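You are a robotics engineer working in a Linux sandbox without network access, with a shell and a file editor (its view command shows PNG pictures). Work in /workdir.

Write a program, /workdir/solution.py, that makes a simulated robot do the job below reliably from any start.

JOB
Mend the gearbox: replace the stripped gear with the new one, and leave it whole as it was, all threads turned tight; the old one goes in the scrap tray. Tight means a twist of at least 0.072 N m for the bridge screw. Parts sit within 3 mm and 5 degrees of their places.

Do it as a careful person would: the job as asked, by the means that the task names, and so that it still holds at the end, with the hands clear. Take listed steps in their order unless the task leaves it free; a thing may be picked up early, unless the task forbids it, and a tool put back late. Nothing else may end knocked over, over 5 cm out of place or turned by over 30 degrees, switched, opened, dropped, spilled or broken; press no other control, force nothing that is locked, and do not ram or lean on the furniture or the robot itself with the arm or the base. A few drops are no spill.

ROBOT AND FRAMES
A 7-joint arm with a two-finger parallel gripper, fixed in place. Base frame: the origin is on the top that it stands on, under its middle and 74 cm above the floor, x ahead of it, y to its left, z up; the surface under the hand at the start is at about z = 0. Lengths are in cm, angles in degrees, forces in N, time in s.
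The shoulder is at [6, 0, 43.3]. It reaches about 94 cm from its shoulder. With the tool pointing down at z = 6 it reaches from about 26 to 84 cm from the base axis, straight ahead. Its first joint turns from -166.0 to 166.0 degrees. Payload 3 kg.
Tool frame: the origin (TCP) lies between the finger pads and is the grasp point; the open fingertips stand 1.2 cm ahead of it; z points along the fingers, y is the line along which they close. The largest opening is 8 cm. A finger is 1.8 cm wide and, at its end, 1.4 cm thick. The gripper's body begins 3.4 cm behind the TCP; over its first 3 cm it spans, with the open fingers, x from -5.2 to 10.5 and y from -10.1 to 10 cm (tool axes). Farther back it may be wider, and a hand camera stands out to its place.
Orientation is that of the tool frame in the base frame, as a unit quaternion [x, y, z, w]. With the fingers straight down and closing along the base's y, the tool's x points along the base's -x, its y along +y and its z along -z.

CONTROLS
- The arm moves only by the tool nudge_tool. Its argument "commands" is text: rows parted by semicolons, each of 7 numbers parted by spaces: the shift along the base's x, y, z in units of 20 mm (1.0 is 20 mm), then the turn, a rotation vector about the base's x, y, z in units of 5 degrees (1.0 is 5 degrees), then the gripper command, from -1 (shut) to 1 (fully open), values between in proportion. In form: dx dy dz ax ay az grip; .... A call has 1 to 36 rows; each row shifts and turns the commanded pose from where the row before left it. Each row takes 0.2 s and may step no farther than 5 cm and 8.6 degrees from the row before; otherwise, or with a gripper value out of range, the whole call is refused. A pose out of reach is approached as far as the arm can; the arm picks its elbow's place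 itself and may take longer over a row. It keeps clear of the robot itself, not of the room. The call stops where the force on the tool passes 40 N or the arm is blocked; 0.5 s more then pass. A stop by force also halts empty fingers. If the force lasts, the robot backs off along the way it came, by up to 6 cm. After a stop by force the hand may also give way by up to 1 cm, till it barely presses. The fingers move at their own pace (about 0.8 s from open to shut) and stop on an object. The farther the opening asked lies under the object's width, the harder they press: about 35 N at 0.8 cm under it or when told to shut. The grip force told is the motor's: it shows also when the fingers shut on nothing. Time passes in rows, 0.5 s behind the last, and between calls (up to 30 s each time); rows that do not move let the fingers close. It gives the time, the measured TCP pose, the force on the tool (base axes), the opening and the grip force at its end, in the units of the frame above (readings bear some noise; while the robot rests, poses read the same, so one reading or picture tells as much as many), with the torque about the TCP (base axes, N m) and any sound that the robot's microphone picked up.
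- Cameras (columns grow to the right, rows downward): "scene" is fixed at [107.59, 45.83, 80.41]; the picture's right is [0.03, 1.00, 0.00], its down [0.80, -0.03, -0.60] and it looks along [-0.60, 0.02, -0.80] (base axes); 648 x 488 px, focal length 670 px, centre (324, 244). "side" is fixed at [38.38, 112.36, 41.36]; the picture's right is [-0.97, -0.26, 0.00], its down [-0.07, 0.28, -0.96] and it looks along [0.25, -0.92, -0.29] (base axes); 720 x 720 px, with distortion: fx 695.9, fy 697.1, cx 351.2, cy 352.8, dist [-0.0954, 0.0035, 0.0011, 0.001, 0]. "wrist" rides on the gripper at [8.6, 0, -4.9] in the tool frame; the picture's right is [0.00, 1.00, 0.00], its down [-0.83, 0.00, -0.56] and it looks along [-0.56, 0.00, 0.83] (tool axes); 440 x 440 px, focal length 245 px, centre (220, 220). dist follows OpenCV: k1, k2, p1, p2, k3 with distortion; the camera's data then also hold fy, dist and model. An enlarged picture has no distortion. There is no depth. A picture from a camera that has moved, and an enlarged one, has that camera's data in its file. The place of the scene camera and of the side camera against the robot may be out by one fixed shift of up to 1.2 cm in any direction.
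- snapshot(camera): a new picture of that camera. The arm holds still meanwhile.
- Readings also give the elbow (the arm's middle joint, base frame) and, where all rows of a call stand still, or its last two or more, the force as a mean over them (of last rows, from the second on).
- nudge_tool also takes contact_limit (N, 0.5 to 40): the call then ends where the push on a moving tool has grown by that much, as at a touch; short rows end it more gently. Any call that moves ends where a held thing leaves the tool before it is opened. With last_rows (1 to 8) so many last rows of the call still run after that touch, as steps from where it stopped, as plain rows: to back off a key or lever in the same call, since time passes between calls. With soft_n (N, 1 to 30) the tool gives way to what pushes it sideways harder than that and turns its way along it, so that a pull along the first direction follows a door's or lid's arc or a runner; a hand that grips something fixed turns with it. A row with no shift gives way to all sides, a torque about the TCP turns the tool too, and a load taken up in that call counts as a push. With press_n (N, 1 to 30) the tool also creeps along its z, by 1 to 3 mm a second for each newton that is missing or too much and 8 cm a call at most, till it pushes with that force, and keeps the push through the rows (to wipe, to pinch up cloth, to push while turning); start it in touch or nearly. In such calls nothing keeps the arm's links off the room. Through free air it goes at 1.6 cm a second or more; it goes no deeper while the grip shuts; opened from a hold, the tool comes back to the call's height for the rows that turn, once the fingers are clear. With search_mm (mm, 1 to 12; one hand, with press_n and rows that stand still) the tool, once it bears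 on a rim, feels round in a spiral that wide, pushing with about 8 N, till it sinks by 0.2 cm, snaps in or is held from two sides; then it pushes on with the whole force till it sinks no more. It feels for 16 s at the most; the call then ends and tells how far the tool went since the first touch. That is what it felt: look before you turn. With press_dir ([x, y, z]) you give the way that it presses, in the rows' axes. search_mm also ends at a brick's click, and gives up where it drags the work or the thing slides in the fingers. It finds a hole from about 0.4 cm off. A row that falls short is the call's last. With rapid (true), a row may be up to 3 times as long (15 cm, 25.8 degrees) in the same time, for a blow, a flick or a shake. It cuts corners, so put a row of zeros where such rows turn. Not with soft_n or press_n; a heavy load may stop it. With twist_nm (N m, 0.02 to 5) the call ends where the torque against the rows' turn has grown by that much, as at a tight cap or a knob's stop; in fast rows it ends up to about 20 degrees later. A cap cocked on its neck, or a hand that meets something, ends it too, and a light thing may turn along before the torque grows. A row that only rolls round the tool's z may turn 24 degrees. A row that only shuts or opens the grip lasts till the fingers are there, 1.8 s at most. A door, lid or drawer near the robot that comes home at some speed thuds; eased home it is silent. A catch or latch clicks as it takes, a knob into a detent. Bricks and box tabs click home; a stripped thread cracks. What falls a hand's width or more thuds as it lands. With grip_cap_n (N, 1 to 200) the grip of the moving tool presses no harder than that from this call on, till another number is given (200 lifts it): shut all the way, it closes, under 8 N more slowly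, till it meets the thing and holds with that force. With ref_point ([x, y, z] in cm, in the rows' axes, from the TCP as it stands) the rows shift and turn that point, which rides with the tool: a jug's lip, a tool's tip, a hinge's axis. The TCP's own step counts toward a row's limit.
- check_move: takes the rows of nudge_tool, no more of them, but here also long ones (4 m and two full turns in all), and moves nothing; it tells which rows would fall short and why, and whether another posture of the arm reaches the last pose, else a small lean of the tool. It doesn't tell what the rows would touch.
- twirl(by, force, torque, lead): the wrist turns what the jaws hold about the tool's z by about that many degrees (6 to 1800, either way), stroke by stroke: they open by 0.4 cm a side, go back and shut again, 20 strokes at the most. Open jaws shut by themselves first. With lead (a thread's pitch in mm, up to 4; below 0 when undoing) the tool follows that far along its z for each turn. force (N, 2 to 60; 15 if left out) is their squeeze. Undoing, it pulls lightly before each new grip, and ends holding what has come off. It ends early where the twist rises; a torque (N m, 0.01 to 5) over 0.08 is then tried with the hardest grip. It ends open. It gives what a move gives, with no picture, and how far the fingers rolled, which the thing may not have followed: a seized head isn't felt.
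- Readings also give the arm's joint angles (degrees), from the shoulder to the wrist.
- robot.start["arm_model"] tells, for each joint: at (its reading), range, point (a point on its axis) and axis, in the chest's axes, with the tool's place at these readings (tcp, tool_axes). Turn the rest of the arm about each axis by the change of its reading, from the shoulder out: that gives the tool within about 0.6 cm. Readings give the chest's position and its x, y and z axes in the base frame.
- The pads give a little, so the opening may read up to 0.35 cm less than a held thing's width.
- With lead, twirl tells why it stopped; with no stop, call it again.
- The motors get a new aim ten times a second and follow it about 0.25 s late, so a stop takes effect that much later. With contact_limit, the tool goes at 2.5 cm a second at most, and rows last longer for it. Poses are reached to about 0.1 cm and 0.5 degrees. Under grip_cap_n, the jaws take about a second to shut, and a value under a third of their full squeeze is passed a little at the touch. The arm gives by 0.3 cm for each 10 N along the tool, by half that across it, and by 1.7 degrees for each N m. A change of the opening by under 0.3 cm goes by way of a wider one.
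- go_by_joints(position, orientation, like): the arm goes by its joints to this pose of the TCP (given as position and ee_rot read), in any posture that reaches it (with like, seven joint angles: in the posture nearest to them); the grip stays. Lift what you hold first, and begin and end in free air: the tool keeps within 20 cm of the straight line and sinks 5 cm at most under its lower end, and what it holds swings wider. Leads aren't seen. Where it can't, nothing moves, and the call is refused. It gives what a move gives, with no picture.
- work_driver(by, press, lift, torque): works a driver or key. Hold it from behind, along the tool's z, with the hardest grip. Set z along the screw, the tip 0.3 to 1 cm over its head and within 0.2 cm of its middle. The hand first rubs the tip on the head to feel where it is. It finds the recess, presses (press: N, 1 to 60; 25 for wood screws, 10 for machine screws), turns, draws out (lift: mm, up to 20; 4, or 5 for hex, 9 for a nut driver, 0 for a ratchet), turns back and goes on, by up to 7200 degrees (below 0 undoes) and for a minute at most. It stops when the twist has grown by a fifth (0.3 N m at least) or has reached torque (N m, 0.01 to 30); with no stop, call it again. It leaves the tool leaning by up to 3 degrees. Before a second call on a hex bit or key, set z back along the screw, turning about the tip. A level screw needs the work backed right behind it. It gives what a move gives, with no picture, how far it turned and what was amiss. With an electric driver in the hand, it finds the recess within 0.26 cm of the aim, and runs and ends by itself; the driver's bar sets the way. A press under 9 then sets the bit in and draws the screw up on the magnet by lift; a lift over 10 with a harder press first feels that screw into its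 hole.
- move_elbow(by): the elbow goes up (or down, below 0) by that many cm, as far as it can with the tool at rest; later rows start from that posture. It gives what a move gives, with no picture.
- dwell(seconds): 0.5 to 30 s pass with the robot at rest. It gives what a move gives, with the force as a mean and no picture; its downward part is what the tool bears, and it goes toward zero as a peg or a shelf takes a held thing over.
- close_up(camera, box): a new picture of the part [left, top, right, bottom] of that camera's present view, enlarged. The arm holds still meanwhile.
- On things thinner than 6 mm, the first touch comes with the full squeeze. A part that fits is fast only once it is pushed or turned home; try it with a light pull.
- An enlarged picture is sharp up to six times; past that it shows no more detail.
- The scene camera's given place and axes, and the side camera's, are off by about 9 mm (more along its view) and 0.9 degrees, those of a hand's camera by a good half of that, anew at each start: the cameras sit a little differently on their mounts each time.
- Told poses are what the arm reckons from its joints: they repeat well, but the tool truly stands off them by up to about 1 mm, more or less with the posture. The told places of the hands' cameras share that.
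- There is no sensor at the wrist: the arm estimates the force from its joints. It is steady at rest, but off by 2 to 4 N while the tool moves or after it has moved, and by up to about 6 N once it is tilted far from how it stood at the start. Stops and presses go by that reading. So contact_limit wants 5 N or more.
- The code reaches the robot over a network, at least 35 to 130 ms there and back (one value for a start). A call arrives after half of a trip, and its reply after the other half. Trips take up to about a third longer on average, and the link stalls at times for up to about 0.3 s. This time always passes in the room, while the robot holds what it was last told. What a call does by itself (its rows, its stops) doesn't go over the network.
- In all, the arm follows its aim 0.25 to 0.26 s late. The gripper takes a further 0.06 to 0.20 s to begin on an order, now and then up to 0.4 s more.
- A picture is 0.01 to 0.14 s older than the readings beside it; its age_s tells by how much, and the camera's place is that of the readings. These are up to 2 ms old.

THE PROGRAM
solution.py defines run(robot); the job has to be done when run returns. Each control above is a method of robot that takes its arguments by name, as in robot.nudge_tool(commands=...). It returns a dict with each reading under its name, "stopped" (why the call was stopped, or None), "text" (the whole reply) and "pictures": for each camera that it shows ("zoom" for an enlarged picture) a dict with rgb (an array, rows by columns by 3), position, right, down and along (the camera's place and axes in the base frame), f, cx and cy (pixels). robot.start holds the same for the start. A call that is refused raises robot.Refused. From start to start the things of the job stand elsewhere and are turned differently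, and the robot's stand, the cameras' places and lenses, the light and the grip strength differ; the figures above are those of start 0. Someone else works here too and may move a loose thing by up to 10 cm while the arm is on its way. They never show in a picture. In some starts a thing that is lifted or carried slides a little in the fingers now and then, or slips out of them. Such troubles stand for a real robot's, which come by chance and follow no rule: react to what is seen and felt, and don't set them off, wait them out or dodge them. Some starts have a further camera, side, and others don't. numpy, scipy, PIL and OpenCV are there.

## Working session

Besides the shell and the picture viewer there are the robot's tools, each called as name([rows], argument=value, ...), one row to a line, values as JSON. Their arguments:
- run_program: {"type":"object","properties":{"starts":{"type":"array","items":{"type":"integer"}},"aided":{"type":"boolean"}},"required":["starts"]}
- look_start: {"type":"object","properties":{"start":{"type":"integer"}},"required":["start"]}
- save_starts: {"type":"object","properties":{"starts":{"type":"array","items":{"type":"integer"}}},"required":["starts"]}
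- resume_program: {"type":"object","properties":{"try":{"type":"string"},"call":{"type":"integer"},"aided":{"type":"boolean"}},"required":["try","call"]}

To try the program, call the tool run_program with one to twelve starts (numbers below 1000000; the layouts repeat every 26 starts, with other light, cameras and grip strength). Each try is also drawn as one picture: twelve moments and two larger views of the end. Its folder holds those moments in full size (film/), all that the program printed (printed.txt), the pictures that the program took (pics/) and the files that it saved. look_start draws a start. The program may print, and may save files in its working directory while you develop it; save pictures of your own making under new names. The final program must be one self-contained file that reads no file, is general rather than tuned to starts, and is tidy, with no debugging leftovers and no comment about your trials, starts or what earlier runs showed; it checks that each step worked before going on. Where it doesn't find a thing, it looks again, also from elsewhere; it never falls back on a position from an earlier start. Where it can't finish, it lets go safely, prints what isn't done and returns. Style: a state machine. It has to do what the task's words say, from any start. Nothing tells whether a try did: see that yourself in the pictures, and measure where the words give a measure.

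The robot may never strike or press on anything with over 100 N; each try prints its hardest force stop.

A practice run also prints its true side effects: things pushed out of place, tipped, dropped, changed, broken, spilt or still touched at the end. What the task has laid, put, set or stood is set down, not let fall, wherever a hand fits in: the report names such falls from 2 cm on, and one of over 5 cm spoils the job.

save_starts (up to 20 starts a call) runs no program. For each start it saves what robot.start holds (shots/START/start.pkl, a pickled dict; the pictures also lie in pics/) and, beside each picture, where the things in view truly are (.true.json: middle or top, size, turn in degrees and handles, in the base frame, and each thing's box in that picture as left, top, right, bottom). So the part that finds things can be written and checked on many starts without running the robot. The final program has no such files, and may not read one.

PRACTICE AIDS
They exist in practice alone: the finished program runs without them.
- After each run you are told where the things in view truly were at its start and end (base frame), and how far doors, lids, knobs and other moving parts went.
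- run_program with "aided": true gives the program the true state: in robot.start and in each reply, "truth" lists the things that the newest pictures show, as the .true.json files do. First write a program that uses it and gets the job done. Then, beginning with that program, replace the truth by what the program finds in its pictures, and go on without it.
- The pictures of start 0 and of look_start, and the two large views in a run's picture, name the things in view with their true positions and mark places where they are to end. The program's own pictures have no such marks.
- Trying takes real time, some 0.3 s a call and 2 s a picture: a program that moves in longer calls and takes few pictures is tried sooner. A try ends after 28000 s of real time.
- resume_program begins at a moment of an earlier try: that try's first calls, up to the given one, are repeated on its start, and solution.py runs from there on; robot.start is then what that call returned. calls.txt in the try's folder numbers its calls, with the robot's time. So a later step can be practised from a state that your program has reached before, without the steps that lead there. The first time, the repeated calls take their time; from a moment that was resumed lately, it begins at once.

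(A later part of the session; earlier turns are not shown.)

```bash
cd /workdir && cat src/f_job.py
```

```text
# ---------------------------------------------------------------- the job

CARRY_HEIGHT = 9.3          # of a held part's underside: clear of the shafts
FREE_HEIGHT = 13.0          # of the TCP of the empty hand
HOVER = 2.0                 # the last stretch of a way down, which is gone slowly
CROSSING_HEIGHT = 34.0      # of the TCP: clear of the standing leaflet
SURVEY_PLACES = ((0, 0, 0), (-16, -6, 0), (16, -6, 0))      # in the gearbox's frame
HEAD_TOUCH = 9.63           # height of the TCP with the shut fingers on a seated screw's head
THREAD_DEPTH = 0.49         # how far a screw rises till its thread lets go
STROKE = (85.0, 365.0)      # headings between which a screw is turned, from the arm's bearing
STROKE_LEAD = 0.08 * (STROKE[1] - STROKE[0]) / 360.0
TIGHT_PRESS = 33.0          # fingertips that slip on a head under this push twist it by 0.11 N m
ATTEMPTS = 6


class Trouble(Exception):
    """A step did not work."""


class Stuck(Trouble):
    """A part did not come free and has been put back."""


def must(worked, what):
    if not worked:
        raise Trouble(what)


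class Screw:
    """A bridge screw: where it stands and the TCP's height at a touch on its seated head."""

    def __init__(self, place):
        self.place, self.seated = place, HEAD_TOUCH
        self.low, self.high = np.add(STROKE, bearing(place - SHOULDER))
        self.tight = True

    def at(self, above):
        return at_height(self.place, self.seated + above)


class Job:
    """The state machine: each state does one step, checks it and names the next state."""

    def __init__(self, robot):
        self.robot = robot
        self.arm = Arm(robot)
        self.eye = Eye(robot, self.arm)
        self.gearbox = self.map = None
        self.screws = []
        self.mounted = {BRIDGE, BRASS, OLD}
        self.part = self.grip = None        # what is held, and its pose in the tool's frame
        self.width = 0.0                    # of the grip on it
        self.scrapped = False
        self.last_yaw = {}                  # how each part stood turned when it was last held
        self.blocked = []                   # poses of the tool that it could not come down to
        self.pinion = 0.0                   # how far the new gear stands turned on its shaft

    def run(self):
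        state, visits = self.find_gearbox, Counter()
        while state:
            visits[state] += 1
            if visits[state] > ATTEMPTS:
                state = self.give_up
            try:
                state = state()
            except (Trouble, self.robot.Refused) as trouble:
                if self.part and not self.holding():
                    trouble = f"the {self.part.name} has slipped out"
                print(f"{state.__name__}: {trouble}")
                self.free_hand()

    # ------------------------------------------------------------ states

    def find_gearbox(self):
        scene = View(self.robot.snapshot(camera="scene")["pictures"]["scene"])
        places = [ends.mean(0) for ends in spot_bars(scene, BRIDGE_SEAT)]
        for place in places + [scene.on_plane(scene.centre, 0.0)]:
            view = self.overlook(place)
            for ends in spot_bars(view, BRIDGE_SEAT):
                if self.measure_gearbox(view, bridge_between(ends)):
                    return self.loosen_screws
        raise Trouble("the gearbox is not in sight")

    def loosen_screws(self):
        if not self.screws:
            self.feel_screws()
        for screw in self.screws:
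            self.unscrew(screw)
        return self.remove_bridge

    def remove_bridge(self):
        try:
            self.take_off(BRIDGE)
        except Stuck:
            print("remove_bridge: a screw still holds the bridge")
            return self.loosen_screws
        return self.remove_brass_gear

    def remove_brass_gear(self):
        self.take_off(BRASS)
        return self.scrap_old_gear

    def scrap_old_gear(self):
        if OLD in self.mounted or not self.check_scrap():
            tray = self.find_tray()
            self.fetch(OLD)
            self.lay_in_tray(tray)
            must(self.check_scrap(), "the stripped gear does not lie in the tray")
        return self.finish if NEW in self.mounted else self.fit_new_gear

    def fit_new_gear(self):
        self.fetch(NEW)
        offset = self.arm.heading - self.held().yaw

        def cost(turned):
            return abs(wrap(turned, PINION_PITCH)) + max(0.0, abs(wrap(turned + offset, 180.0)) - 35.0)

        self.pinion = self.fit_gear(min(WHEEL_PITCH * np.arange(WHEEL_TEETH), key=cost))
        return self.fit_brass_gear

    def fit_brass_gear(self):
        self.fetch(BRASS)
        meshing = -self.pinion * PINION_TEETH / WHEEL_TEETH
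        across = self.held().yaw - self.arm.heading
        self.fit_gear(across + wrap(meshing - across, WHEEL_PITCH))
        return self.fit_bridge

    def fit_bridge(self):
        self.fetch(BRIDGE)
        must(self.held().tilt < 5.0, "the bridge sits askew in the fingers")
        self.insert(self.seat(BRIDGE))
        self.release()
        gap = max(self.touch(screw.at(-HEAD_HEIGHT) + 0.26 * (self.gearbox.origin - screw.place),
                             self.along_bridge(screw.place)) for screw in self.screws)
        must(abs(gap) < 0.15, f"the bridge stays {gap:.1f} cm off the posts")
        self.mounted.add(BRIDGE)
        return self.tighten_screws

    def tighten_screws(self):
        loose = [screw for screw in self.screws if not screw.tight]
        for screw in loose:
            self.screw_in(screw)
        for screw in loose:
            self.tighten(screw)
        return self.finish

    def finish(self):
        if not self.check_scrap():
            return self.scrap_old_gear
        must(locate_bridge([self.survey().view], [self.seat(BRIDGE)]), "the bridge is not seen in its place")
        print("The gearbox is mended.")
        return None

    def give_up(self):
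        steps = {"scrapping the stripped gear": self.scrapped,
                 **{f"fitting the {part.name}": part in self.mounted for part in (NEW, BRASS, BRIDGE)},
                 "tightening the screws": all(screw.tight for screw in self.screws)}
        print("Not done:", ", ".join(step for step, done in steps.items() if not done) or "the last check")
        return None

    # ------------------------------------------------------------ moving

    def cruise(self):
        """The TCP's height for going across; a held part is carried no higher than it has to be."""
        if self.part is None:
            return FREE_HEIGHT
        held = self.held()
        return CARRY_HEIGHT + self.arm.position[2] - held.origin[2] + self.part.radius * abs(held.axes[2, 0])

    def way_up(self):
        """The rows that lead straight up to that height."""
        arm, height = self.arm, self.cruise()
        return arm.plan(at_height(arm.aim, height), step=2.0) if arm.aim[2] < height - 0.2 else []

    def travel(self, point, heading, lean=(0, 0, 0), width=None):
        """Go to a point above the work: up, across and down."""
        arm = self.arm
        if arm.aim[2] > CROSSING_HEIGHT - 1.0:
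            must(arm.swing(at_height(point, 26.0), heading, lean), "the way is blocked")
        over = at_height(point, max(point[2], self.cruise()))
        rows = self.way_up() + arm.plan(over, heading, lean, width, step=3.2, hold=1)
        if point[2] < over[2] - 0.05:
            rows += arm.plan(point, step=2.0)
        must(arm.send(rows) and arm.settle(), "the hand does not get where it should")

    def lower(self, point, press=0.0):
        """Sink slowly to a point and press on by so many cm; gives how far above it the hand stays."""
        self.arm.move(point - press * UP, step=0.3, hold=2, contact_limit=14)
        return self.arm.position[2] - point[2]

    def touch(self, point, heading):
        """How far above a point the TCP stays when the shut fingers come down on what is there."""
        self.travel(point + 1.3 * UP, heading, width=0.0)
        above = self.lower(point, 0.3)
        self.arm.move(point + max(1.0, above + 0.5) * UP, step=0.7)
        return above

    def heading_at(self, point, heading, period=360.0):
        """The equivalent of a heading that suits the wrist best at a point."""
        headings = self.arm.headings(point, heading, period)
        must(headings, "the wrist does not turn so far")
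        return headings[0]

    def along_bridge(self, point):
        return self.heading_at(point, self.gearbox.yaw, 180.0)

    # ------------------------------------------------------------ looking

    def overlook(self, point):
        """A view straight down on all that lies round a point."""
        arm, outward = self.arm, bearing(point - SHOULDER)
        place = at_height(point - 10.4 * unit(outward), 36.0)
        if np.linalg.norm(arm.aim - place) > 0.5:
            rows = self.way_up() + arm.plan(at_height(arm.aim, max(arm.aim[2], CROSSING_HEIGHT)), width=8.0)
            must(arm.send(rows) and arm.swing(place, outward + 360, 34 * unit(outward)), "the way is blocked")
        return self.eye.look()

    def survey(self, place=SURVEY_PLACES[0]):
        self.map = TableMap(self.overlook(self.gearbox(place)), self.gearbox)
        return self.map

    def inspect(self, point, radius=None):
        """A view from close above of what lies at a point, enlarged if a radius is given."""
        outward = bearing(point - SHOULDER)
        far = reach(point) > 68.0
        heading = outward + (360 if far else 180)
        self.travel(at_height(point - 5.5 * unit(heading), 14.0), heading,
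                    (20 if far else 0) * unit(heading), 8.0)
        return self.eye.look(point, radius)

    def measure_gearbox(self, overview, rough):
        """Look at the bridge from all sides, which also shows how the camera sits on the hand."""
        outward = bearing(rough.origin - SHOULDER)
        first = outward + 360 + np.clip(wrap(rough.yaw + 90 - outward, 180.0), -15, 15)
        views = [overview]
        for quarter, (back, z) in enumerate([(3.0, 17.0), (0.0, 18.0)] * 2):
            heading = first - 90 * quarter
            self.travel(at_height(rough.origin - back * unit(heading), z), heading)
            views.append(self.eye.look(rough.origin, 10.5))
        result = calibrate(views, rough)
        if result is None:
            return False
        self.eye.mount, bridge = result
        overview.correct(self.eye.mount)
        rims = np.array([[[end * SHAFT_SPAN, side * 1.9, -1.3] for side in (-1, 1)] for end in (1, -1)])
        yellow = sample(overview.tints()[1], overview.project(bridge(rims))).mean(1)
        self.gearbox = Pose.level(at_height(bridge.origin, 0.0), bridge.yaw + 180 * np.argmax(yellow))
        return abs(yellow[0] - yellow[1]) > 0.2

    def sightings(self, part, table):
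        """The poses, or None, that a close look gives where a survey shows something like a part."""
        if part is BRIDGE:
            for ends in table.spot_bridges():
                view = self.inspect(ends.mean(0))
                yield (locate_bridge([view], [bridge_between(ends)], least=0.8)
                       or locate_fallen_bridge([table.view, view], ends))
        elif part is SCREW:
            for rough in [rough for rough in table.spot_screws()
                          if locate_screw(self.eye.look(rough, 2.5), rough)]:
                yield locate_screw(self.inspect(rough, 2.5), rough)
        else:
            for far in [Wheel(self.eye.look(rough, 5.0), rough) for rough in table.spot_gears(part)]:
                if max(far.clear) > 0.24:
                    yield locate_gear(far, Wheel(self.inspect(far.rough, 5.0), far.rough), part)

    def find(self, part):
        """A loose part's pose, looked for from one place after another; None if it is not seen."""
        for place in SURVEY_PLACES:
            for pose in filter(None, self.sightings(part, self.survey(place))):
                return pose
        return None

    def see_bridge_in_hand(self):
        """Correct the grip by how the camera sees the held bridge, which may have slid or tipped."""
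        ends = self.held()(BRIDGE_ENDS)
        seen = locate_bridge([self.eye.look()], [bridge_between(ends)], (0.5, 0.2, 0.5, 0.2, 10.0, 1.0))
        if seen and np.abs(seen.local(ends).mean(0) - BRIDGE_THICK / 2 * UP).max() + 0.1 * seen.tilt > 0.3:
            self.grip = self.arm.pose.inverse() @ seen

    def find_tray(self):
        for place in SURVEY_PLACES:
            tray = spot_tray(self.survey(place).view, self.gearbox.origin)
            if tray is not None:
                return tray
        raise Trouble("the scrap tray is not in sight")

    def check_scrap(self):
        tray = self.find_tray()
        self.scrapped = self.map.shows_in_tray(OLD, tray)
        return self.scrapped

    # ------------------------------------------------------------ picking and placing

    def seat(self, part, turned=0.0):
        return self.gearbox.moved(part.seat, turned * UP)

    def held(self):
        return self.arm.pose @ self.grip

    def holding(self):
        return self.part is not None and abs(self.arm.opening - self.width) < 0.2 + 0.11 * self.width

    def slanting(self):
        return np.linalg.norm(self.arm.lean) > SLANT - 5.0

    def approach(self, part, pose):
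        """Where, at which heading and at which slant the hand gets at a part with most room.  Only
        slanting fingers can stand a lying screw up."""
        outward, lean = bearing(pose.origin - SHOULDER), lean_to_reach(pose.origin)
        if part is BRIDGE or (part is BRASS and not lean):
            headings = self.arm.headings(pose.origin, pose.yaw, 90.0 if part is BRASS else 180.0)
        else:
            headings = outward + np.arange(315.0 if lean else 90.0, 376.0, 5.0)
        angles = [(heading, min(35.0, lean / max(0.01, np.cos(np.radians(heading - outward)))))
                  for heading in headings]
        if part is SCREW and part.lies_flat(pose) and can_reach(pose.origin, pose.facing, SLANT):
            angles.append((self.heading_at(pose.origin, pose.facing), SLANT))
        if part is FALLEN:
            middle = pose(WHEEL_THICK / 2 * UP)
            depths = [1.4 * abs(pose.axes[:, 2] @ unit(heading + 90.0)) - 0.2 for heading, _ in angles]
            ways = [(at_height(middle, max(middle[2] - depth, 1.4))
                     + FINGERTIP * np.sin(np.radians(slant)) * unit(heading), heading, slant)
                    for depth, (heading, slant) in zip(depths, angles)]
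        else:
            ways = [(pose([x, 0.0, 0.0]), *way) for way in angles
                    for x in (np.arange(-7.0, 8.0) if part is BRIDGE else [0.0])]

        def cost(way):
            place, heading, slant = way
            tool = grip_pose(part, place, heading, slant)
            off_middle = np.linalg.norm(place - pose.origin) if part is BRIDGE else 0.0
            along, across, _ = np.abs(pose.axes[:, 2] @ tool.axes)
< truncated lines 333-385 >
...TOP + FINGERTIP + 0.3])
        ahead = abs(wrap(arm.heading - self.held().facing)) < 90.0
        self.travel(edge - 3.3 * unit(inward), self.heading_at(edge, inward + 180.0 * (not ahead)))
        arm.move(edge + 1.8 * unit(inward), step=0.3, hold=1, contact_limit=30)
        must(self.holding(), "the hand is empty")
        wheel = Pose.level(self.held()(WHEEL_THICK / 2 * UP), inward).moved(spin=(0, -50, 0))
        self.grip = arm.pose.inverse() @ wheel.moved(-WHEEL_THICK / 2 * UP)

    def pick_loose(self, part, pose):
        taken = part if part in (BRIDGE, SCREW) or part.lies_flat(pose) else FALLEN
        self.pick(taken, pose, *self.approach(taken, pose))

    def pick(self, part, pose, place, heading, slant=0.0):
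        """Take a part that stands at a pose, or a little higher, by a place on it and lift it free."""
        tool = grip_pose(part, place, heading, slant)
        self.travel(tool.origin + 1.5 * HOVER * UP, heading, slant * unit(heading), part.width + 1.6)
        short = self.lower(tool.origin)
        self.blocked += [tool] * int(short > 0.4 and part not in self.mounted)
        must(short < 1.6, f"the fingers do not get round the {part.name}")
        raised = (short + 0.1 if short > 0.15 else 0.0) * UP
        self.grasp(part, Pose(pose.origin + raised, pose.axes), tool.origin + raised)
        clear = max(0.6, SHAFT_TOP + 0.7 - pose.origin[2]) if pose.origin[2] > 1.0 else 0.6
        free = self.arm.move(self.arm.position + clear * UP, step=0.4, contact_limit=14)
        must(self.holding(), "the hand is empty")
        if free and part is BRIDGE:
            self.see_bridge_in_hand()
            free = part not in self.mounted or self.held().tilt < 4.0
        if not free:
            self.lower(tool.origin + raised)
            self.release()
            raise Stuck(f"the {part.name} does not come free")
        self.mounted.discard(part)

    def grasp(self, part, pose, point):
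        """Shut the fingers, with the TCP at a point, on a part that stands at a pose."""
        arm = self.arm
        arm.send(arm.plan(point, hold=1) + arm.plan(width=0.0, hold=4))
        widths = (part.width - 0.25, part.width + 0.25)
        if part is FALLEN:
            widths = (4.0 if pose.tilt > 70.0 else 2.3, 6.2)
        elif part is SCREW and not self.slanting():
            widths = (0.25, 1.9)
        if not widths[0] < arm.opening < widths[1]:
            arm.move(width=part.width + 1.6, hold=3)
            raise Trouble(f"the fingers have missed the {part.name}")
        self.part, self.grip, self.width = part, arm.pose.inverse() @ pose, arm.opening
        self.grip.origin[1] = 0.0

    def bring(self, pose, above):
        """Carry the held part to above a pose; gives the TCP's place for the pose itself."""
        tool = pose @ self.grip.inverse()
        heading, lean = attitude(tool.axes)
        self.travel(tool.origin + above * UP, self.heading_at(tool.origin, heading), lean)
        must(self.holding(), "the hand is empty")
        return tool.origin

    def release(self, gap=1.2):
        """Take the push off the held part and open the fingers by a gap."""
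        arm = self.arm
        self.last_yaw[self.part] = self.held().yaw
        rows = arm.plan(at_height(arm.aim, max(arm.aim[2], arm.position[2])), hold=1)
        arm.send(rows + arm.plan(width=self.part.width + gap, hold=3))
        self.part = self.grip = None

    def set_down(self, pose):
        """Lower the held part, which may have slid down a little in the fingers, till it rests at a
        pose, and let go; False if something is in the way."""
        rests = self.lower(self.bring(pose, HOVER), 0.15) < 1.0
        if rests:
            self.release()
        return rests

    def on_its_rim(self, place, heading, slant=0.0):
        """The pose in which the held gear or screw touches down at a place with the fingers so slanted."""
        axes = tool_axes(heading, slant * unit(heading)) @ self.grip.axes
        rims = SCREW_SHAPE if self.part is SCREW else GEAR_SHAPE
        return Pose(place + np.max(np.dot(rims, [np.hypot(*axes[:2, 2]), -axes[2, 2]])) * UP, axes)

    def put_aside(self):
        """Set the held part down on a free spot of the table.  A screw is laid so that slanting fingers
        can take it, and one that is upside down is tipped over."""
        arm, part = self.arm, self.part
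        upended = part is SCREW and self.held().tilt > 135.0
        twist = arm.heading - self.held().facing if part is SCREW and not upended else 0.0
        for _ in range(3):
            spot = self.map.parking(part, arm.heading, self.grip.origin[0], SLANT * (part is SCREW), twist)
            if spot is None:
                break
            place, heading = spot[0], spot[1] + twist
            if part in (FALLEN, SCREW):
                pose = self.on_its_rim(place, heading, SLANT * upended)
            else:
                pose = Pose.level(place, heading + self.held().yaw - arm.heading)
            if self.set_down(pose):
                return
            self.map.block(place)
        raise Trouble(f"there is no room for the {part.name}")

    def free_hand(self):
        """After a trouble: set down what is still held and draw the hand back."""
        arm = self.arm
        try:
            if self.holding():
                self.put_aside()
        except Trouble:
            self.lower(at_height(arm.aim, FINGERTIP))
        if self.part:
            self.release()
        arm.send(arm.plan(width=max(arm.width, arm.opening + 0.8), hold=2) + self.way_up())

    def take_off(self, part):
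        """Lift a part out of the gearbox, or from where it has fallen, and lay it flat on the table."""
        if part in self.mounted or not self.lay_flat(part):
            self.survey()
            self.fetch(part)
            self.put_aside()
            must(self.lay_flat(part), f"the {part.name} is not seen on the table")

    def lay_in_tray(self, tray):
        """Set the stripped gear down in the tray, once a look from above shows the tray to be there."""
        for z in (14.0, 14.0, 20.0, 20.0, 26.0):
            place = tray - (1.3 if lean_to_reach(tray) else 0.0) * unit(bearing(tray - SHOULDER))
            _, heading, slant = self.approach(OLD, Pose.level(place, 0.0))
            pose = self.on_its_rim(place, heading, slant)
            self.bring(pose, z - (pose @ self.grip.inverse()).origin[2])
            seen = spot_tray(self.eye.look(), tray)
            if seen is not None and np.linalg.norm(seen - tray) < 1.5 and self.set_down(pose):
                return
            tray = tray if seen is None else seen
        raise Trouble("the stripped gear does not come down in the tray")

    def insert(self, seat):
        """Slide the held part down its shaft as far as it goes; gives the TCP's place for its seat."""
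        arm, part = self.arm, self.part
        caught = max(0.25, SHAFT_TOP - 1.2 - seat.origin[2])
        point = self.bring(seat, CARRY_HEIGHT - seat.origin[2])
        if self.lower(point, 0.2) > caught:
            arm.move(hold=2, press_n=10, search_mm=6)
            arm.adopt()
            point = at_height(arm.position, point[2])
            must(self.lower(point, 0.2) < caught, f"the {part.name} does not go onto its shaft")
        must(self.holding(), "the hand is empty")
        return point

    def fit_gear(self, turned):
        """Put the held gear on its shaft, turned so or by half a turn more, and push it home with
        the fingertips.  While it rides on the next gear's teeth it is turned by parts of a tooth.
        Gives how it stands turned in the end."""
        arm, part = self.arm, self.part
        middle = bearing(self.seat(part).origin - SHOULDER) + np.mean(Arm.ROLL_RANGE)
        heading = arm.heading - self.held().yaw + self.seat(part, turned).yaw
        turned += 180.0 * (abs(wrap(heading - middle)) > 90.0)
        point = self.insert(self.seat(part, turned))
        heading = arm.heading
        for teeth in (0.33, -0.33, 0.5, 0.17, -0.17, 0.0):
            self.release(0.7)
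            short = self.lower(point, 0.45)
            standing = self.seat(part, turned + arm.heading - heading).moved((short + 0.15) * UP)
            if short < 0.2:
                self.mounted.add(part)
                return standing.yaw - self.gearbox.yaw
            self.grasp(part, standing, point + (short + 0.15) * UP)
            arm.send(arm.plan(arm.aim + 0.4 * UP, step=0.2) + arm.plan(heading=heading + teeth * WHEEL_PITCH))
            self.lower(point, 0.2)
        raise Trouble(f"the {part.name} does not mesh")

    # ------------------------------------------------------------ the screws

    def feel_head(self, screw):
        """How far a screw's head stands above its seat."""
        return self.touch(screw.at(0.0), self.along_bridge(screw.place))

    def pinch(self, screw, heading, proud):
        """Open the fingers, turn the wrist to a heading and shut them on a screw's head."""
        arm = self.arm
        point = screw.at(0.6 * np.clip(proud, 0.0, THREAD_DEPTH) - 0.29)
        rows = arm.plan(width=1.8, hold=1) + arm.plan(point + 0.25 * UP, lean=(0, 0, 0), step=0.6)
        rows += arm.plan(heading=heading, spin=22.0, hold=1) + arm.plan(point, hold=1)
        if not arm.send(rows + arm.plan(width=0.0, hold=3)):
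            arm.move(hold=3)
        must(0.6 < arm.opening < 1.0, "the fingers have missed a screw")

    def let_go_of_screw(self):
        self.arm.send(self.arm.plan(width=1.8, hold=2) + self.arm.plan(self.arm.aim + 1.0 * UP, step=0.6))

    def feel_screws(self):
        """Find the screws by touch; what they are off by corrects all later pictures."""
        screws = [Screw(self.gearbox([end * SCREW_SPAN, 0, 0])) for end in (-1, 1)]
        for screw in screws:
            screw.seated += self.feel_head(screw)
            must(abs(screw.seated - HEAD_TOUCH) < 0.25, "a screw's head is not where it should be")
            for heading in (screw.low + 90, screw.low):
                self.pinch(screw, heading, 0.0)
                across = self.arm.axes[:, 1]
                off = (self.arm.position - screw.place) @ across
                screw.place = screw.place + off * at_height(across, 0.0)
            self.let_go_of_screw()
        shift = (screws[0].place + screws[1].place) / 2 - self.gearbox.origin
        self.eye.shift = self.eye.shift + shift
        self.gearbox = Pose(self.gearbox.origin + shift, self.gearbox.axes)
        self.screws = screws

    def unscrew(self, screw):
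        """Turn a screw out of its thread, stroke by stroke, and leave it standing in the bridge."""
        arm = self.arm
        screw.tight = False
        proud = self.feel_head(screw)
        for _ in range(12):
            self.pinch(screw, screw.low, proud)
            arm.move(heading=screw.high, spin=22.0)
            proud += STROKE_LEAD
            if proud > THREAD_DEPTH:
                start = arm.position
                arm.move(start + 0.35 * UP, step=0.12, hold=2)
                free = arm.position[2] - start[2] > 0.2 and arm.opening > 0.6
                arm.move(start + 0.1 * UP, step=0.12)
                if free:
                    return self.let_go_of_screw()
        raise Trouble("a screw does not come out of its thread")

    def put_back(self, screw):
        """Take a screw that has fallen out and stand it in its hole, which is felt for from the bridge's
        top.  Only slanting fingers can stand it up, so it may first have to be laid where they have room."""
        arm = self.arm
        for _ in range(4):
            self.fetch(SCREW)
            if self.slanting():
                break
            self.put_aside()
        must(self.part, "there is no room to stand a screw up")
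        inward = bearing(self.gearbox.origin - screw.place)
        middle = bearing(screw.place - SHOULDER) + 180.0
        yaw = middle - 80 * np.sign(wrap(inward - middle))
        point = self.bring(Pose.level(at_height(screw.place, SCREW.seat[2]), yaw), HOVER)
        arm.move(point + 0.8 * unit(inward) + 0.8 * UP, step=0.5)
        on_bridge = self.lower(point + 0.8 * unit(inward))
        for step in range(20):
            spot = point + 0.08 * np.sqrt(step) * unit(137.5 * step)
            arm.send(arm.plan(at_height(arm.aim, point[2] + on_bridge + 0.3))
                     + arm.plan(spot + (on_bridge + 0.3) * UP, hold=1))
            must(self.holding(), "the hand is empty")
            if self.lower(spot + on_bridge * UP, 0.4) < -0.17:
                self.release(0.8)
                return
        raise Trouble("a screw does not find its hole")

    def screw_in(self, screw):
        """Turn a screw in, stroke by stroke, till its head is felt to sit on the bridge."""
        arm = self.arm
        for _ in range(5):
            proud = self.feel_head(screw)
            if proud < -0.2:
                self.put_back(screw)
                continue
            if proud < 0.04:
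                return
            for _ in range(int(min(proud, THREAD_DEPTH) / STROKE_LEAD) + 2):
                self.pinch(screw, screw.high, proud)
                push = arm.plan(arm.aim - 0.1 * UP) if proud > THREAD_DEPTH / 2 else []
                arm.send(push + arm.plan(heading=screw.low, spin=22.0))
                proud = min(proud, THREAD_DEPTH) - STROKE_LEAD
            self.let_go_of_screw()
        raise Trouble("a screw does not go in")

    def press_head(self, screw, heading):
        """Push the shut fingertips squarely on a screw's head; False if they do not bear on it."""
        arm = self.arm
        arm.move(screw.at(0.3), lean=(0, 0, 0))
        arm.move(heading=heading, spin=20.0)
        arm.settle()
        arm.move(hold=3)
        unloaded, step = arm.force, -0.8 * UP
        for _ in range(7):
            if not arm.move(arm.aim + step, step=0.2, hold=3):
                return False
            force = arm.force - unloaded
            if force[2] > TIGHT_PRESS - 1.5 and np.hypot(*force[:2]) < 3.0:
                break
            step = at_height(0.02 * force, -0.03 * (TIGHT_PRESS + 2.0 - force[2]))
        return force[2] > TIGHT_PRESS - 4.0 and abs(arm.position[2] - screw.seated) < 0.1

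    def tighten(self, screw):
        """Twist with the fingertips pressed on the head, which does not depend on the grip's strength."""
        arm = self.arm
        self.travel(screw.at(1.0), screw.low + 175, width=0.0)
        twists = 0
        for _ in range(6):
            if self.press_head(screw, screw.low + 175):
                turned = arm.move(heading=arm.heading - 70, spin=5.0)
                twists += turned and arm.position[2] > screw.seated - 0.1
            arm.move(at_height(arm.aim, screw.seated + 0.4), step=0.8)
            screw.tight = twists == 3
            if screw.tight:
                return
        raise Trouble("the fingertips do not hold on a screw's head")


def run(robot):
    Job(robot).run()
```

run_program(starts=[1000,1001,1002,1003,1004,1005,1006,1007,1008,1009,1010,1011])

```text
start 1000: the program ran to its end; ended at 822 s after 308 calls; force stops 0; side effects: none; picture: runs/077_start1000/film.png
truly, at the start (base frame, cm): steel pinion middle [56.4, 48.2, 5.8], turned 135.0 degrees; new gear middle [56.6, 59.1, 1.6], turned -32.0 degrees; brass gear middle [51.1, 53.6, 6.3], turned 135.0 degrees; bridge plate middle [53.7, 50.9, 7.7], turned 135.0 degrees; bridge screw middle [59.3, 45.3, 7.6], turned 135.0 degrees; bridge screw middle [48.2, 56.5, 7.6], turned 135.0 degrees; stripped gear middle [53.6, 50.8, 5.8], turned 135.0 degrees; scrap top [70.4, 38.2, 0.4], turned 70.0 degrees; leaflet middle [31.4, 25.5, 13.3], turned 138.0 degrees; label roll middle [60.1, -10.6, 13.5], turned 135.0 degrees
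truly, at the end (base frame, cm): steel pinion middle [56.4, 48.2, 5.8], turned 135.0 degrees; new gear middle [53.8, 50.9, 5.8], turned -101.0 degrees; brass gear middle [51.1, 53.6, 6.3], turned 134.0 degrees; bridge plate middle [53.8, 50.9, 7.7], turned 135.0 degrees; bridge screw middle [59.3, 45.3, 7.6], turned 90.0 degrees; bridge screw middle [48.2, 56.5, 7.6], turned -177.0 degrees; stripped gear middle [69.3, 37.5, 2.0], turned 135.0 degrees; scrap top [70.4, 38.2, 0.4], turned 70.0 degrees; leaflet middle [31.4, 25.5, 13.3], turned 138.0 degrees; scrap tray middle [70.4, 38.2, 1.4], turned 70.0 degrees; cross screwdriver middle [46.6, 68.4, 1.5], turned -132.0 degrees
The gearbox is mended.

start 1001: the program ran to its end; ended at 850 s after 333 calls; force stops 1, the hardest at 40 N; side effects: none; picture: runs/077_start1001/film.png
truly, at the start (base frame, cm): steel pinion middle [60.0, 44.7, 5.8], turned 135.0 degrees; new gear middle [59.9, 56.9, 1.6], turned 86.0 degrees; brass gear middle [54.6, 50.1, 6.3], turned 135.0 degrees; bridge plate middle [57.3, 47.4, 7.7], turned 135.0 degrees; bridge screw middle [62.9, 41.8, 7.6], turned 135.0 degrees; bridge screw middle [51.7, 53.0, 7.6], turned 135.0 degrees; stripped gear middle [57.1, 47.2, 5.8], turned 135.0 degrees; scrap top [75.4, 30.4, 0.4], turned 158.0 degrees; leaflet middle [41.6, 22.7, 13.3], turned 152.0 degrees; cross screwdriver middle [48.1, 58.5, 1.5], turned -130.0 degrees; scrap tray middle [75.4, 30.4, 1.4], turned 158.0 degrees
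truly, at the end (base frame, cm): steel pinion middle [60.0, 44.7, 5.8], turned 135.0 degrees; new gear middle [57.3, 47.4, 5.8], turned -17.0 degrees; brass gear middle [54.6, 50.1, 6.3], turned 109.0 degrees; bridge plate middle [57.3, 47.4, 7.7], turned 135.0 degrees; bridge screw middle [62.9, 41.8, 7.6], turned 105.0 degrees; bridge screw middle [51.7, 53.0, 7.6], turned 180.0 degrees; stripped gear middle [74.4, 29.5, 2.0], turned 167.0 degrees; scrap top [75.4, 30.4, 0.4], turned 158.0 degrees; leaflet middle [41.6, 22.7, 13.3], turned 152.0 degrees; cross screwdriver middle [48.1, 58.5, 1.5], turned -130.0 degrees; scrap tray middle [75.4, 30.4, 1.4], turned 158.0 degrees
fit_brass_gear: the brass gear has slipped out
The gearbox is mended.

start 1002: the program ran to its end; ended at 827 s after 307 calls; force stops 0; side effects: none; picture: runs/077_start1002/film.png
truly, at the start (base frame, cm): steel pinion middle [56.4, 41.2, 5.8], turned 135.0 degrees; new gear middle [40.4, 40.8, 1.6], turned -136.0 degrees; brass gear middle [51.1, 46.5, 6.3], turned 135.0 degrees; bridge plate middle [53.7, 43.8, 7.7], turned 135.0 degrees; bridge screw middle [59.3, 38.3, 7.6], turned 135.0 degrees; bridge screw middle [48.2, 49.4, 7.6], turned 135.0 degrees; stripped gear middle [53.6, 43.7, 5.8], turned 135.0 degrees; scrap top [62.3, 23.9, 0.4], turned 128.0 degrees; leaflet middle [29.1, 20.0, 13.3], turned 142.0 degrees; scrap tray middle [62.3, 23.9, 1.4], turned 128.0 degrees
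truly, at the end (base frame, cm): steel pinion middle [56.4, 41.2, 5.8], turned 135.0 degrees; new gear middle [53.8, 43.9, 5.8], turned -74.0 degrees; brass gear middle [51.1, 46.5, 6.3], turned 135.0 degrees; bridge plate middle [53.8, 43.9, 7.7], turned 135.0 degrees; bridge screw middle [59.3, 38.3, 7.6], turned 176.0 degrees; bridge screw middle [48.2, 49.4, 7.6], turned 107.0 degrees; stripped gear middle [62.4, 23.6, 2.0], turned 137.0 degrees; scrap top [62.3, 24.0, 0.4], turned 128.0 degrees; leaflet middle [29.1, 20.0, 13.3], turned 142.0 degrees; scrap tray middle [62.3, 24.0, 1.4], turned 128.0 degrees
The gearbox is mended.

start 1003: the program ran to its end; ended at 784 s after 305 calls; force stops 0; side effects: none; picture: runs/077_start1003/film.png
truly, at the start (base frame, cm): steel pinion middle [10.8, 64.0, 5.8], turned 180.0 degrees; new gear middle [17.0, 71.6, 1.6], turned 37.0 degrees; brass gear middle [3.2, 64.0, 6.3], turned 180.0 degrees; bridge plate middle [7.0, 64.0, 7.7], turned 180.0 degrees; bridge screw middle [14.9, 64.0, 7.6], turned -180.0 degrees; bridge screw middle [-0.9, 64.0, 7.6], turned -180.0 degrees; stripped gear middle [7.0, 63.8, 5.8], turned 180.0 degrees; scrap top [30.8, 72.0, 0.4], turned 112.0 degrees; leaflet middle [9.4, 40.5, 13.3], turned -173.0 degrees
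truly, at the end (base frame, cm): steel pinion middle [10.8, 64.0, 5.8], turned 180.0 degrees; new gear middle [7.0, 64.0, 5.8], turned -27.0 degrees; brass gear middle [3.2, 64.0, 6.3], turned 177.0 degrees; bridge plate middle [7.0, 64.1, 7.7], turned -180.0 degrees; bridge screw middle [14.9, 64.0, 7.6], turned -142.0 degrees; bridge screw middle [-0.9, 64.0, 7.6], turned -137.0 degrees; stripped gear middle [30.6, 70.8, 2.0], turned -154.0 degrees; scrap top [30.8, 72.0, 0.4], turned 112.0 degrees; leaflet middle [9.4, 40.5, 13.3], turned -173.0 degrees
The gearbox is mended.

start 1004: the program ran to its end; ended at 781 s after 303 calls; force stops 0; side effects: none; picture: runs/077_start1004/film.png
truly, at the start (base frame, cm): steel pinion middle [60.0, 37.6, 5.8], turned 135.0 degrees; new gear middle [67.9, 41.0, 1.6], turned -65.0 degrees; brass gear middle [54.6, 43.0, 6.3], turned 135.0 degrees; bridge plate middle [57.3, 40.3, 7.7], turned 135.0 degrees; bridge screw middle [62.9, 34.7, 7.6], turned 135.0 degrees; bridge screw middle [51.7, 45.9, 7.6], turned 135.0 degrees; stripped gear middle [57.1, 40.1, 5.8], turned 135.0 degrees; scrap top [77.8, 24.2, 0.4], turned 132.0 degrees; leaflet middle [41.4, 11.8, 13.3], turned 127.0 degrees; label roll middle [63.6, -21.2, 13.5], turned 135.0 degrees
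truly, at the end (base frame, cm): steel pinion middle [60.0, 37.6, 5.8], turned 135.0 degrees; new gear middle [57.3, 40.3, 5.8], turned -170.0 degrees; brass gear middle [54.6, 43.0, 6.3], turned -140.0 degrees; bridge plate middle [57.3, 40.4, 7.7], turned 135.0 degrees; bridge screw middle [62.9, 34.7, 7.6], turned 177.0 degrees; bridge screw middle [51.7, 45.9, 7.6], turned 100.0 degrees; stripped gear middle [76.6, 23.6, 2.0], turned 88.0 degrees; scrap top [77.8, 24.2, 0.4], turned 132.0 degrees; leaflet middle [41.4, 11.8, 13.3], turned 127.0 degrees; cross screwdriver middle [37.9, 51.7, 1.5], turned -159.0 degrees
The gearbox is mended.

start 1005: the program ran to its end; ended at 817 s after 315 calls; force stops 0; side effects: none; picture: runs/077_start1005/film.png
truly, at the start (base frame, cm): steel pinion middle [56.4, 41.2, 5.8], turned 135.0 degrees; new gear middle [74.4, 38.6, 1.6], turned 174.0 degrees; brass gear middle [51.1, 46.5, 6.3], turned 135.0 degrees; bridge plate middle [53.7, 43.8, 7.7], turned 135.0 degrees; bridge screw middle [59.3, 38.3, 7.6], turned 135.0 degrees; bridge screw middle [48.2, 49.4, 7.6], turned 135.0 degrees; stripped gear middle [53.6, 43.7, 5.8], turned 135.0 degrees; scrap top [72.2, 23.2, 0.4], turned 140.0 degrees; leaflet middle [38.2, 22.8, 13.3], turned 134.0 degrees; cross screwdriver middle [43.7, 65.3, 1.5], turned -126.0 degrees
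truly, at the end (base frame, cm): steel pinion middle [56.4, 41.1, 5.8], turned 139.0 degrees; new gear middle [53.7, 43.8, 5.8], turned 120.0 degrees; brass gear middle [51.0, 46.5, 6.3], turned 141.0 degrees; bridge plate middle [53.7, 43.9, 7.7], turned 135.0 degrees; bridge screw middle [59.3, 38.3, 7.6], turned 95.0 degrees; bridge screw middle [48.2, 49.4, 7.6], turned 105.0 degrees; stripped gear middle [72.7, 23.3, 2.0], turned -21.0 degrees; scrap top [72.2, 23.2, 0.4], turned 140.0 degrees; leaflet middle [38.2, 22.8, 13.3], turned 134.0 degrees
The gearbox is mended.

start 1006: the program ran to its end; ended at 842 s after 325 calls; force stops 0; side effects: none; picture: runs/077_start1006/film.png
truly, at the start (base frame, cm): steel pinion middle [60.0, 44.7, 5.8], turned 135.0 degrees; new gear middle [68.5, 46.8, 1.6], turned 55.0 degrees; brass gear middle [54.6, 50.1, 6.3], turned 135.0 degrees; bridge plate middle [57.3, 47.4, 7.7], turned 135.0 degrees; bridge screw middle [62.9, 41.8, 7.6], turned 135.0 degrees; bridge screw middle [51.7, 53.0, 7.6], turned 135.0 degrees; stripped gear middle [57.1, 47.2, 5.8], turned 135.0 degrees; scrap top [74.2, 29.8, 0.4], turned 166.0 degrees; label roll middle [63.6, -14.1, 13.5], turned 135.0 degrees; label printer power switch middle [45.9, -25.8, 16.9], turned to 0.0 degrees (shut 0.0, open 90.0); label printer print key middle [48.3, -29.3, 16.7], slid to -0.0 (shut 0.0, open 0.2); leaflet middle [36.2, 26.6, 13.3], turned 117.0 degrees
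truly, at the end (base frame, cm): steel pinion middle [60.0, 44.7, 5.8], turned 132.0 degrees; new gear middle [57.3, 47.3, 5.8], turned -14.0 degrees; brass gear middle [54.6, 50.1, 6.3], turned 133.0 degrees; bridge plate middle [57.3, 47.4, 7.7], turned 135.0 degrees; bridge screw middle [62.9, 41.8, 7.6], turned -179.0 degrees; bridge screw middle [51.7, 53.0, 7.6], turned 107.0 degrees; stripped gear middle [74.4, 29.3, 2.0], turned 173.0 degrees; scrap top [74.2, 29.8, 0.4], turned 166.0 degrees; leaflet middle [36.2, 26.6, 13.3], turned 117.0 degrees; cross screwdriver middle [45.8, 59.0, 1.5], turned -123.0 degrees; scrap tray middle [74.2, 29.8, 1.4], turned 166.0 degrees
truly, parts that move: label printer power switch turns from 0 (shut) to 90 (open) degrees: 0 at the start, 0 to 0 on the way, 0 at the end; label printer print key slides from 0 (shut) to 2 (open) mm: -0 at the start, -0 to -0 on the way, -0 at the end
fit_brass_gear: the brass gear has slipped out
The gearbox is mended.

start 1007: the program ran to its end; ended at 788 s after 302 calls; force stops 0; side effects: none; picture: runs/077_start1007/film.png
truly, at the start (base frame, cm): steel pinion middle [52.9, 30.5, 5.8], turned 135.0 degrees; new gear middle [73.6, 28.1, 1.6], turned -46.0 degrees; brass gear middle [47.5, 35.9, 6.3], turned 135.0 degrees; bridge plate middle [50.2, 33.2, 7.7], turned 135.0 degrees; bridge screw middle [55.8, 27.6, 7.6], turned 135.0 degrees; bridge screw middle [44.6, 38.8, 7.6], turned 135.0 degrees; stripped gear middle [50.0, 33.1, 5.8], turned 135.0 degrees; scrap top [63.8, 16.0, 0.4], turned 134.0 degrees; leaflet middle [36.0, 9.0, 13.3], turned 149.0 degrees; scrap tray middle [63.8, 16.0, 1.4], turned 134.0 degrees
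truly, at the end (base frame, cm): steel pinion middle [52.9, 30.5, 5.8], turned 136.0 degrees; new gear middle [50.2, 33.2, 5.8], turned -74.0 degrees; brass gear middle [47.5, 35.9, 6.3], turned 134.0 degrees; bridge plate middle [50.2, 33.3, 7.7], turned 135.0 degrees; bridge screw middle [55.8, 27.6, 7.6], turned 174.0 degrees; bridge screw middle [44.6, 38.8, 7.6], turned 96.0 degrees; stripped gear middle [63.9, 15.8, 2.0], turned 105.0 degrees; scrap top [63.8, 16.0, 0.4], turned 134.0 degrees; leaflet middle [36.0, 9.0, 13.3], turned 149.0 degrees; scrap tray middle [63.8, 16.0, 1.4], turned 134.0 degrees; cross screwdriver middle [37.9, 52.3, 1.5], turned -132.0 degrees
The gearbox is mended.

start 1008: the program ran to its end; ended at 783 s after 300 calls; force stops 0; side effects: none; picture: runs/077_start1008/film.png
truly, at the start (base frame, cm): steel pinion middle [56.4, 27.0, 5.8], turned 135.0 degrees; new gear middle [62.1, 31.9, 1.6], turned -142.0 degrees; brass gear middle [51.1, 32.4, 6.3], turned 135.0 degrees; bridge plate middle [53.7, 29.7, 7.7], turned 135.0 degrees; bridge screw middle [59.3, 24.1, 7.6], turned 135.0 degrees; bridge screw middle [48.2, 35.3, 7.6], turned 135.0 degrees; stripped gear middle [53.6, 29.5, 5.8], turned 135.0 degrees; scrap top [66.8, 12.1, 0.4], turned 120.0 degrees; leaflet middle [39.0, 7.3, 13.3], turned 142.0 degrees; scrap tray middle [66.8, 12.1, 1.4], turned 120.0 degrees
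truly, at the end (base frame, cm): steel pinion middle [56.4, 27.0, 5.8], turned 135.0 degrees; new gear middle [53.7, 29.7, 5.8], turned -17.0 degrees; brass gear middle [51.1, 32.4, 6.3], turned 38.0 degrees; bridge plate middle [53.8, 29.7, 7.7], turned 135.0 degrees; bridge screw middle [59.3, 24.1, 7.6], turned 83.0 degrees; bridge screw middle [48.2, 35.3, 7.6], turned -171.0 degrees; stripped gear middle [66.8, 11.8, 2.0], turned 106.0 degrees; scrap top [66.8, 12.1, 0.4], turned 120.0 degrees; leaflet middle [39.0, 7.3, 13.3], turned 142.0 degrees; cross screwdriver middle [42.3, 46.1, 1.5], turned -132.0 degrees; scrap tray middle [66.8, 12.1, 1.4], turned 120.0 degrees
The gearbox is mended.

start 1009: the program ran to its end; ended at 793 s after 300 calls; force stops 0; side effects: none; picture: runs/077_start1009/film.png
truly, at the start (base frame, cm): steel pinion middle [60.0, 30.5, 5.8], turned 135.0 degrees; new gear middle [78.1, 14.1, 1.6], turned 3.0 degrees; brass gear middle [54.6, 35.9, 6.3], turned 135.0 degrees; bridge plate middle [57.3, 33.2, 7.7], turned 135.0 degrees; bridge screw middle [62.9, 27.6, 7.6], turned 135.0 degrees; bridge screw middle [51.7, 38.8, 7.6], turned 135.0 degrees; stripped gear middle [57.1, 33.1, 5.8], turned 135.0 degrees; scrap top [77.9, 31.5, 0.4], turned 49.0 degrees; leaflet middle [39.1, 10.4, 13.3], turned 126.0 degrees; cross screwdriver middle [44.7, 51.3, 1.5], turned -119.0 degrees
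truly, at the end (base frame, cm): steel pinion middle [60.0, 30.5, 5.8], turned 135.0 degrees; new gear middle [57.3, 33.2, 5.8], turned 163.0 degrees; brass gear middle [54.6, 35.9, 6.3], turned 135.0 degrees; bridge plate middle [57.3, 33.3, 7.7], turned 135.0 degrees; bridge screw middle [62.9, 27.6, 7.6], turned 103.0 degrees; bridge screw middle [51.7, 38.8, 7.6], turned -177.0 degrees; stripped gear middle [76.8, 30.8, 2.0], turned -162.0 degrees; scrap top [77.8, 31.5, 0.4], turned 49.0 degrees; leaflet middle [39.1, 10.4, 13.3], turned 126.0 degrees; cross screwdriver middle [44.7, 51.3, 1.5], turned -119.0 degrees
The gearbox is mended.

start 1010: the program ran to its end; ended at 783 s after 303 calls; force stops 0; side effects: none; picture: runs/077_start1010/film.png
truly, at the start (base frame, cm): steel pinion middle [67.0, 37.6, 5.8], turned 135.0 degrees; new gear middle [77.8, 38.1, 1.6], turned -162.0 degrees; brass gear middle [61.7, 43.0, 6.3], turned 135.0 degrees; bridge plate middle [64.3, 40.3, 7.7], turned 135.0 degrees; bridge screw middle [69.9, 34.7, 7.6], turned 135.0 degrees; bridge screw middle [58.8, 45.9, 7.6], turned 135.0 degrees; stripped gear middle [64.2, 40.1, 5.8], turned 135.0 degrees; scrap top [78.5, 19.1, 0.4], turned 111.0 degrees; label roll middle [70.7, -21.2, 13.5], turned 135.0 degrees; leaflet middle [43.6, 18.1, 13.3], turned 129.0 degrees
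truly, at the end (base frame, cm): steel pinion middle [67.0, 37.6, 5.8], turned 135.0 degrees; new gear middle [64.3, 40.3, 5.8], turned 135.0 degrees; brass gear middle [61.7, 43.0, 6.3], turned -128.0 degrees; bridge plate middle [64.3, 40.4, 7.7], turned 135.0 degrees; bridge screw middle [69.9, 34.7, 7.6], turned 179.0 degrees; bridge screw middle [58.8, 45.9, 7.6], turned 103.0 degrees; stripped gear middle [77.4, 18.5, 2.0], turned 95.0 degrees; scrap top [78.5, 19.1, 0.4], turned 111.0 degrees; leaflet middle [43.6, 18.1, 13.3], turned 129.0 degrees; cross screwdriver middle [49.6, 54.1, 1.5], turned -148.0 degrees; scrap tray middle [78.5, 19.1, 1.4], turned 111.0 degrees
The gearbox is mended.

start 1011: the program ran to its end; ended at 819 s after 312 calls; force stops 0; side effects: none; picture: runs/077_start1011/film.png
truly, at the start (base frame, cm): steel pinion middle [60.0, 30.5, 5.8], turned 135.0 degrees; new gear middle [75.8, 31.4, 1.6], turned -172.0 degrees; brass gear middle [54.6, 35.9, 6.3], turned 135.0 degrees; bridge plate middle [57.3, 33.2, 7.7], turned 135.0 degrees; bridge screw middle [62.9, 27.6, 7.6], turned 135.0 degrees; bridge screw middle [51.7, 38.8, 7.6], turned 135.0 degrees; stripped gear middle [57.1, 33.1, 5.8], turned 135.0 degrees; scrap top [74.6, 11.3, 0.4], turned 135.0 degrees; leaflet middle [41.4, 9.4, 13.3], turned 153.0 degrees; cross screwdriver middle [43.7, 49.5, 1.5], turned -138.0 degrees
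truly, at the end (base frame, cm): steel pinion middle [60.0, 30.5, 5.8], turned 139.0 degrees; new gear middle [57.3, 33.2, 5.8], turned 134.0 degrees; brass gear middle [54.6, 35.9, 6.3], turned 134.0 degrees; bridge plate middle [57.3, 33.2, 7.7], turned 135.0 degrees; bridge screw middle [62.9, 27.6, 7.6], turned 85.0 degrees; bridge screw middle [51.7, 38.8, 7.6], turned 99.0 degrees; stripped gear middle [74.9, 11.3, 2.0], turned -31.0 degrees; scrap top [74.6, 11.3, 0.4], turned 135.0 degrees; leaflet middle [41.4, 9.4, 13.3], turned 153.0 degrees; cross screwdriver middle [43.7, 49.5, 1.5], turned -138.0 degrees
The gearbox is mended.
```

View /workdir/runs/077_start1001/film.png

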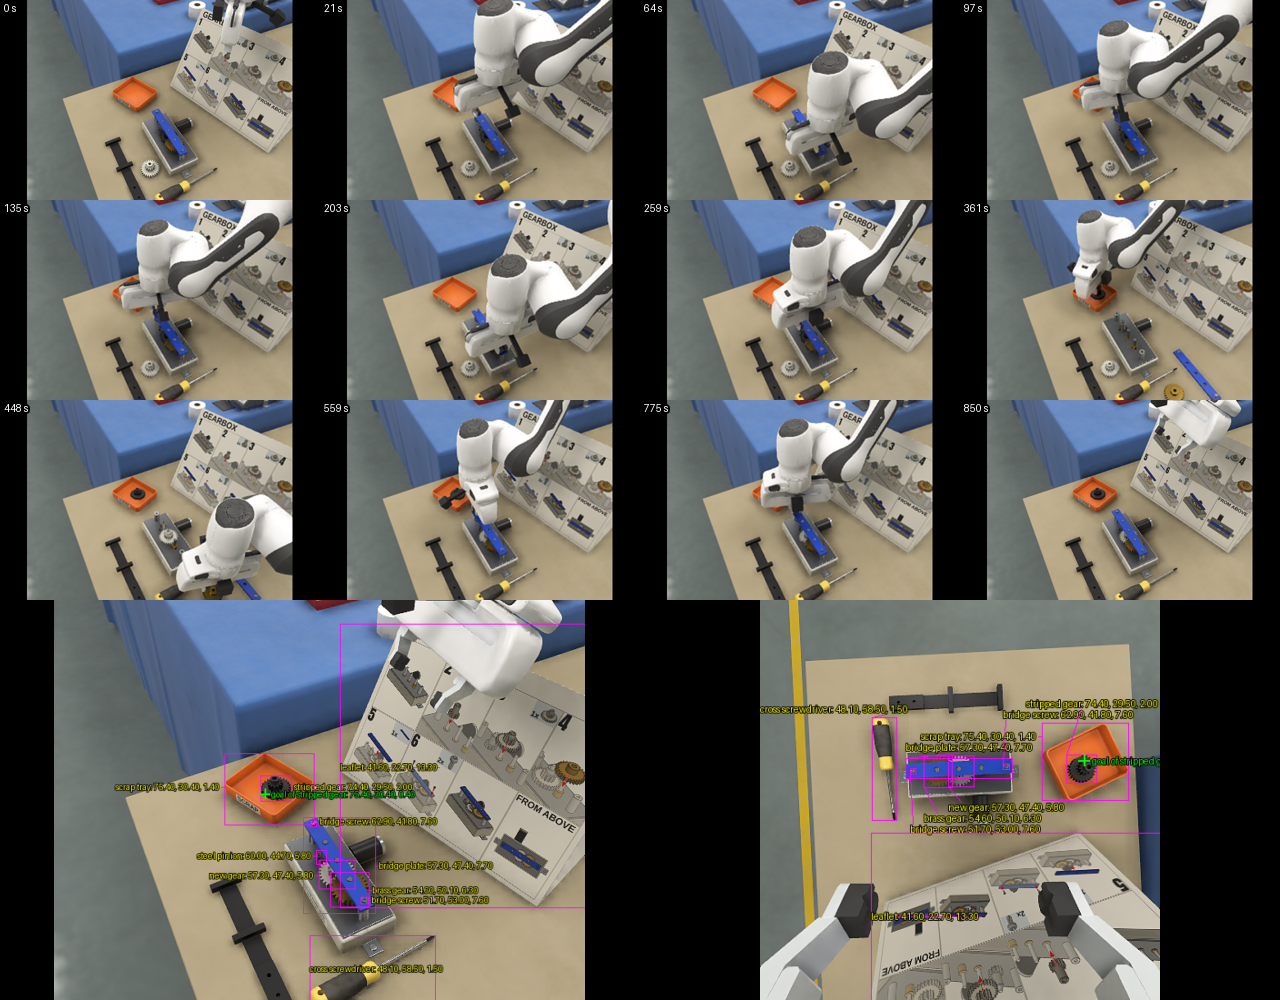

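```bash
cd /workdir && cp solution.py solution_077.py && cp -r src src_v6 && cat runs/077_start1001/printed.txt; ls runs/077_start1001; grep -n -i "stop\|force" runs/077_start1001/calls.txt | head -20; head -5 runs/077_start1001/calls.txt | cut -c1-200
```

```text
fit_brass_gear: the brass gear has slipped out
The gearbox is mended.
calls.txt
film
film.png
pics
printed.txt
solution.py
1 0.1 s snapshot
2 0.9 s nudge_tool
3 6.9 s go_by_joints
4 7.0 s close_up
5 8.9 s go_by_joints
```

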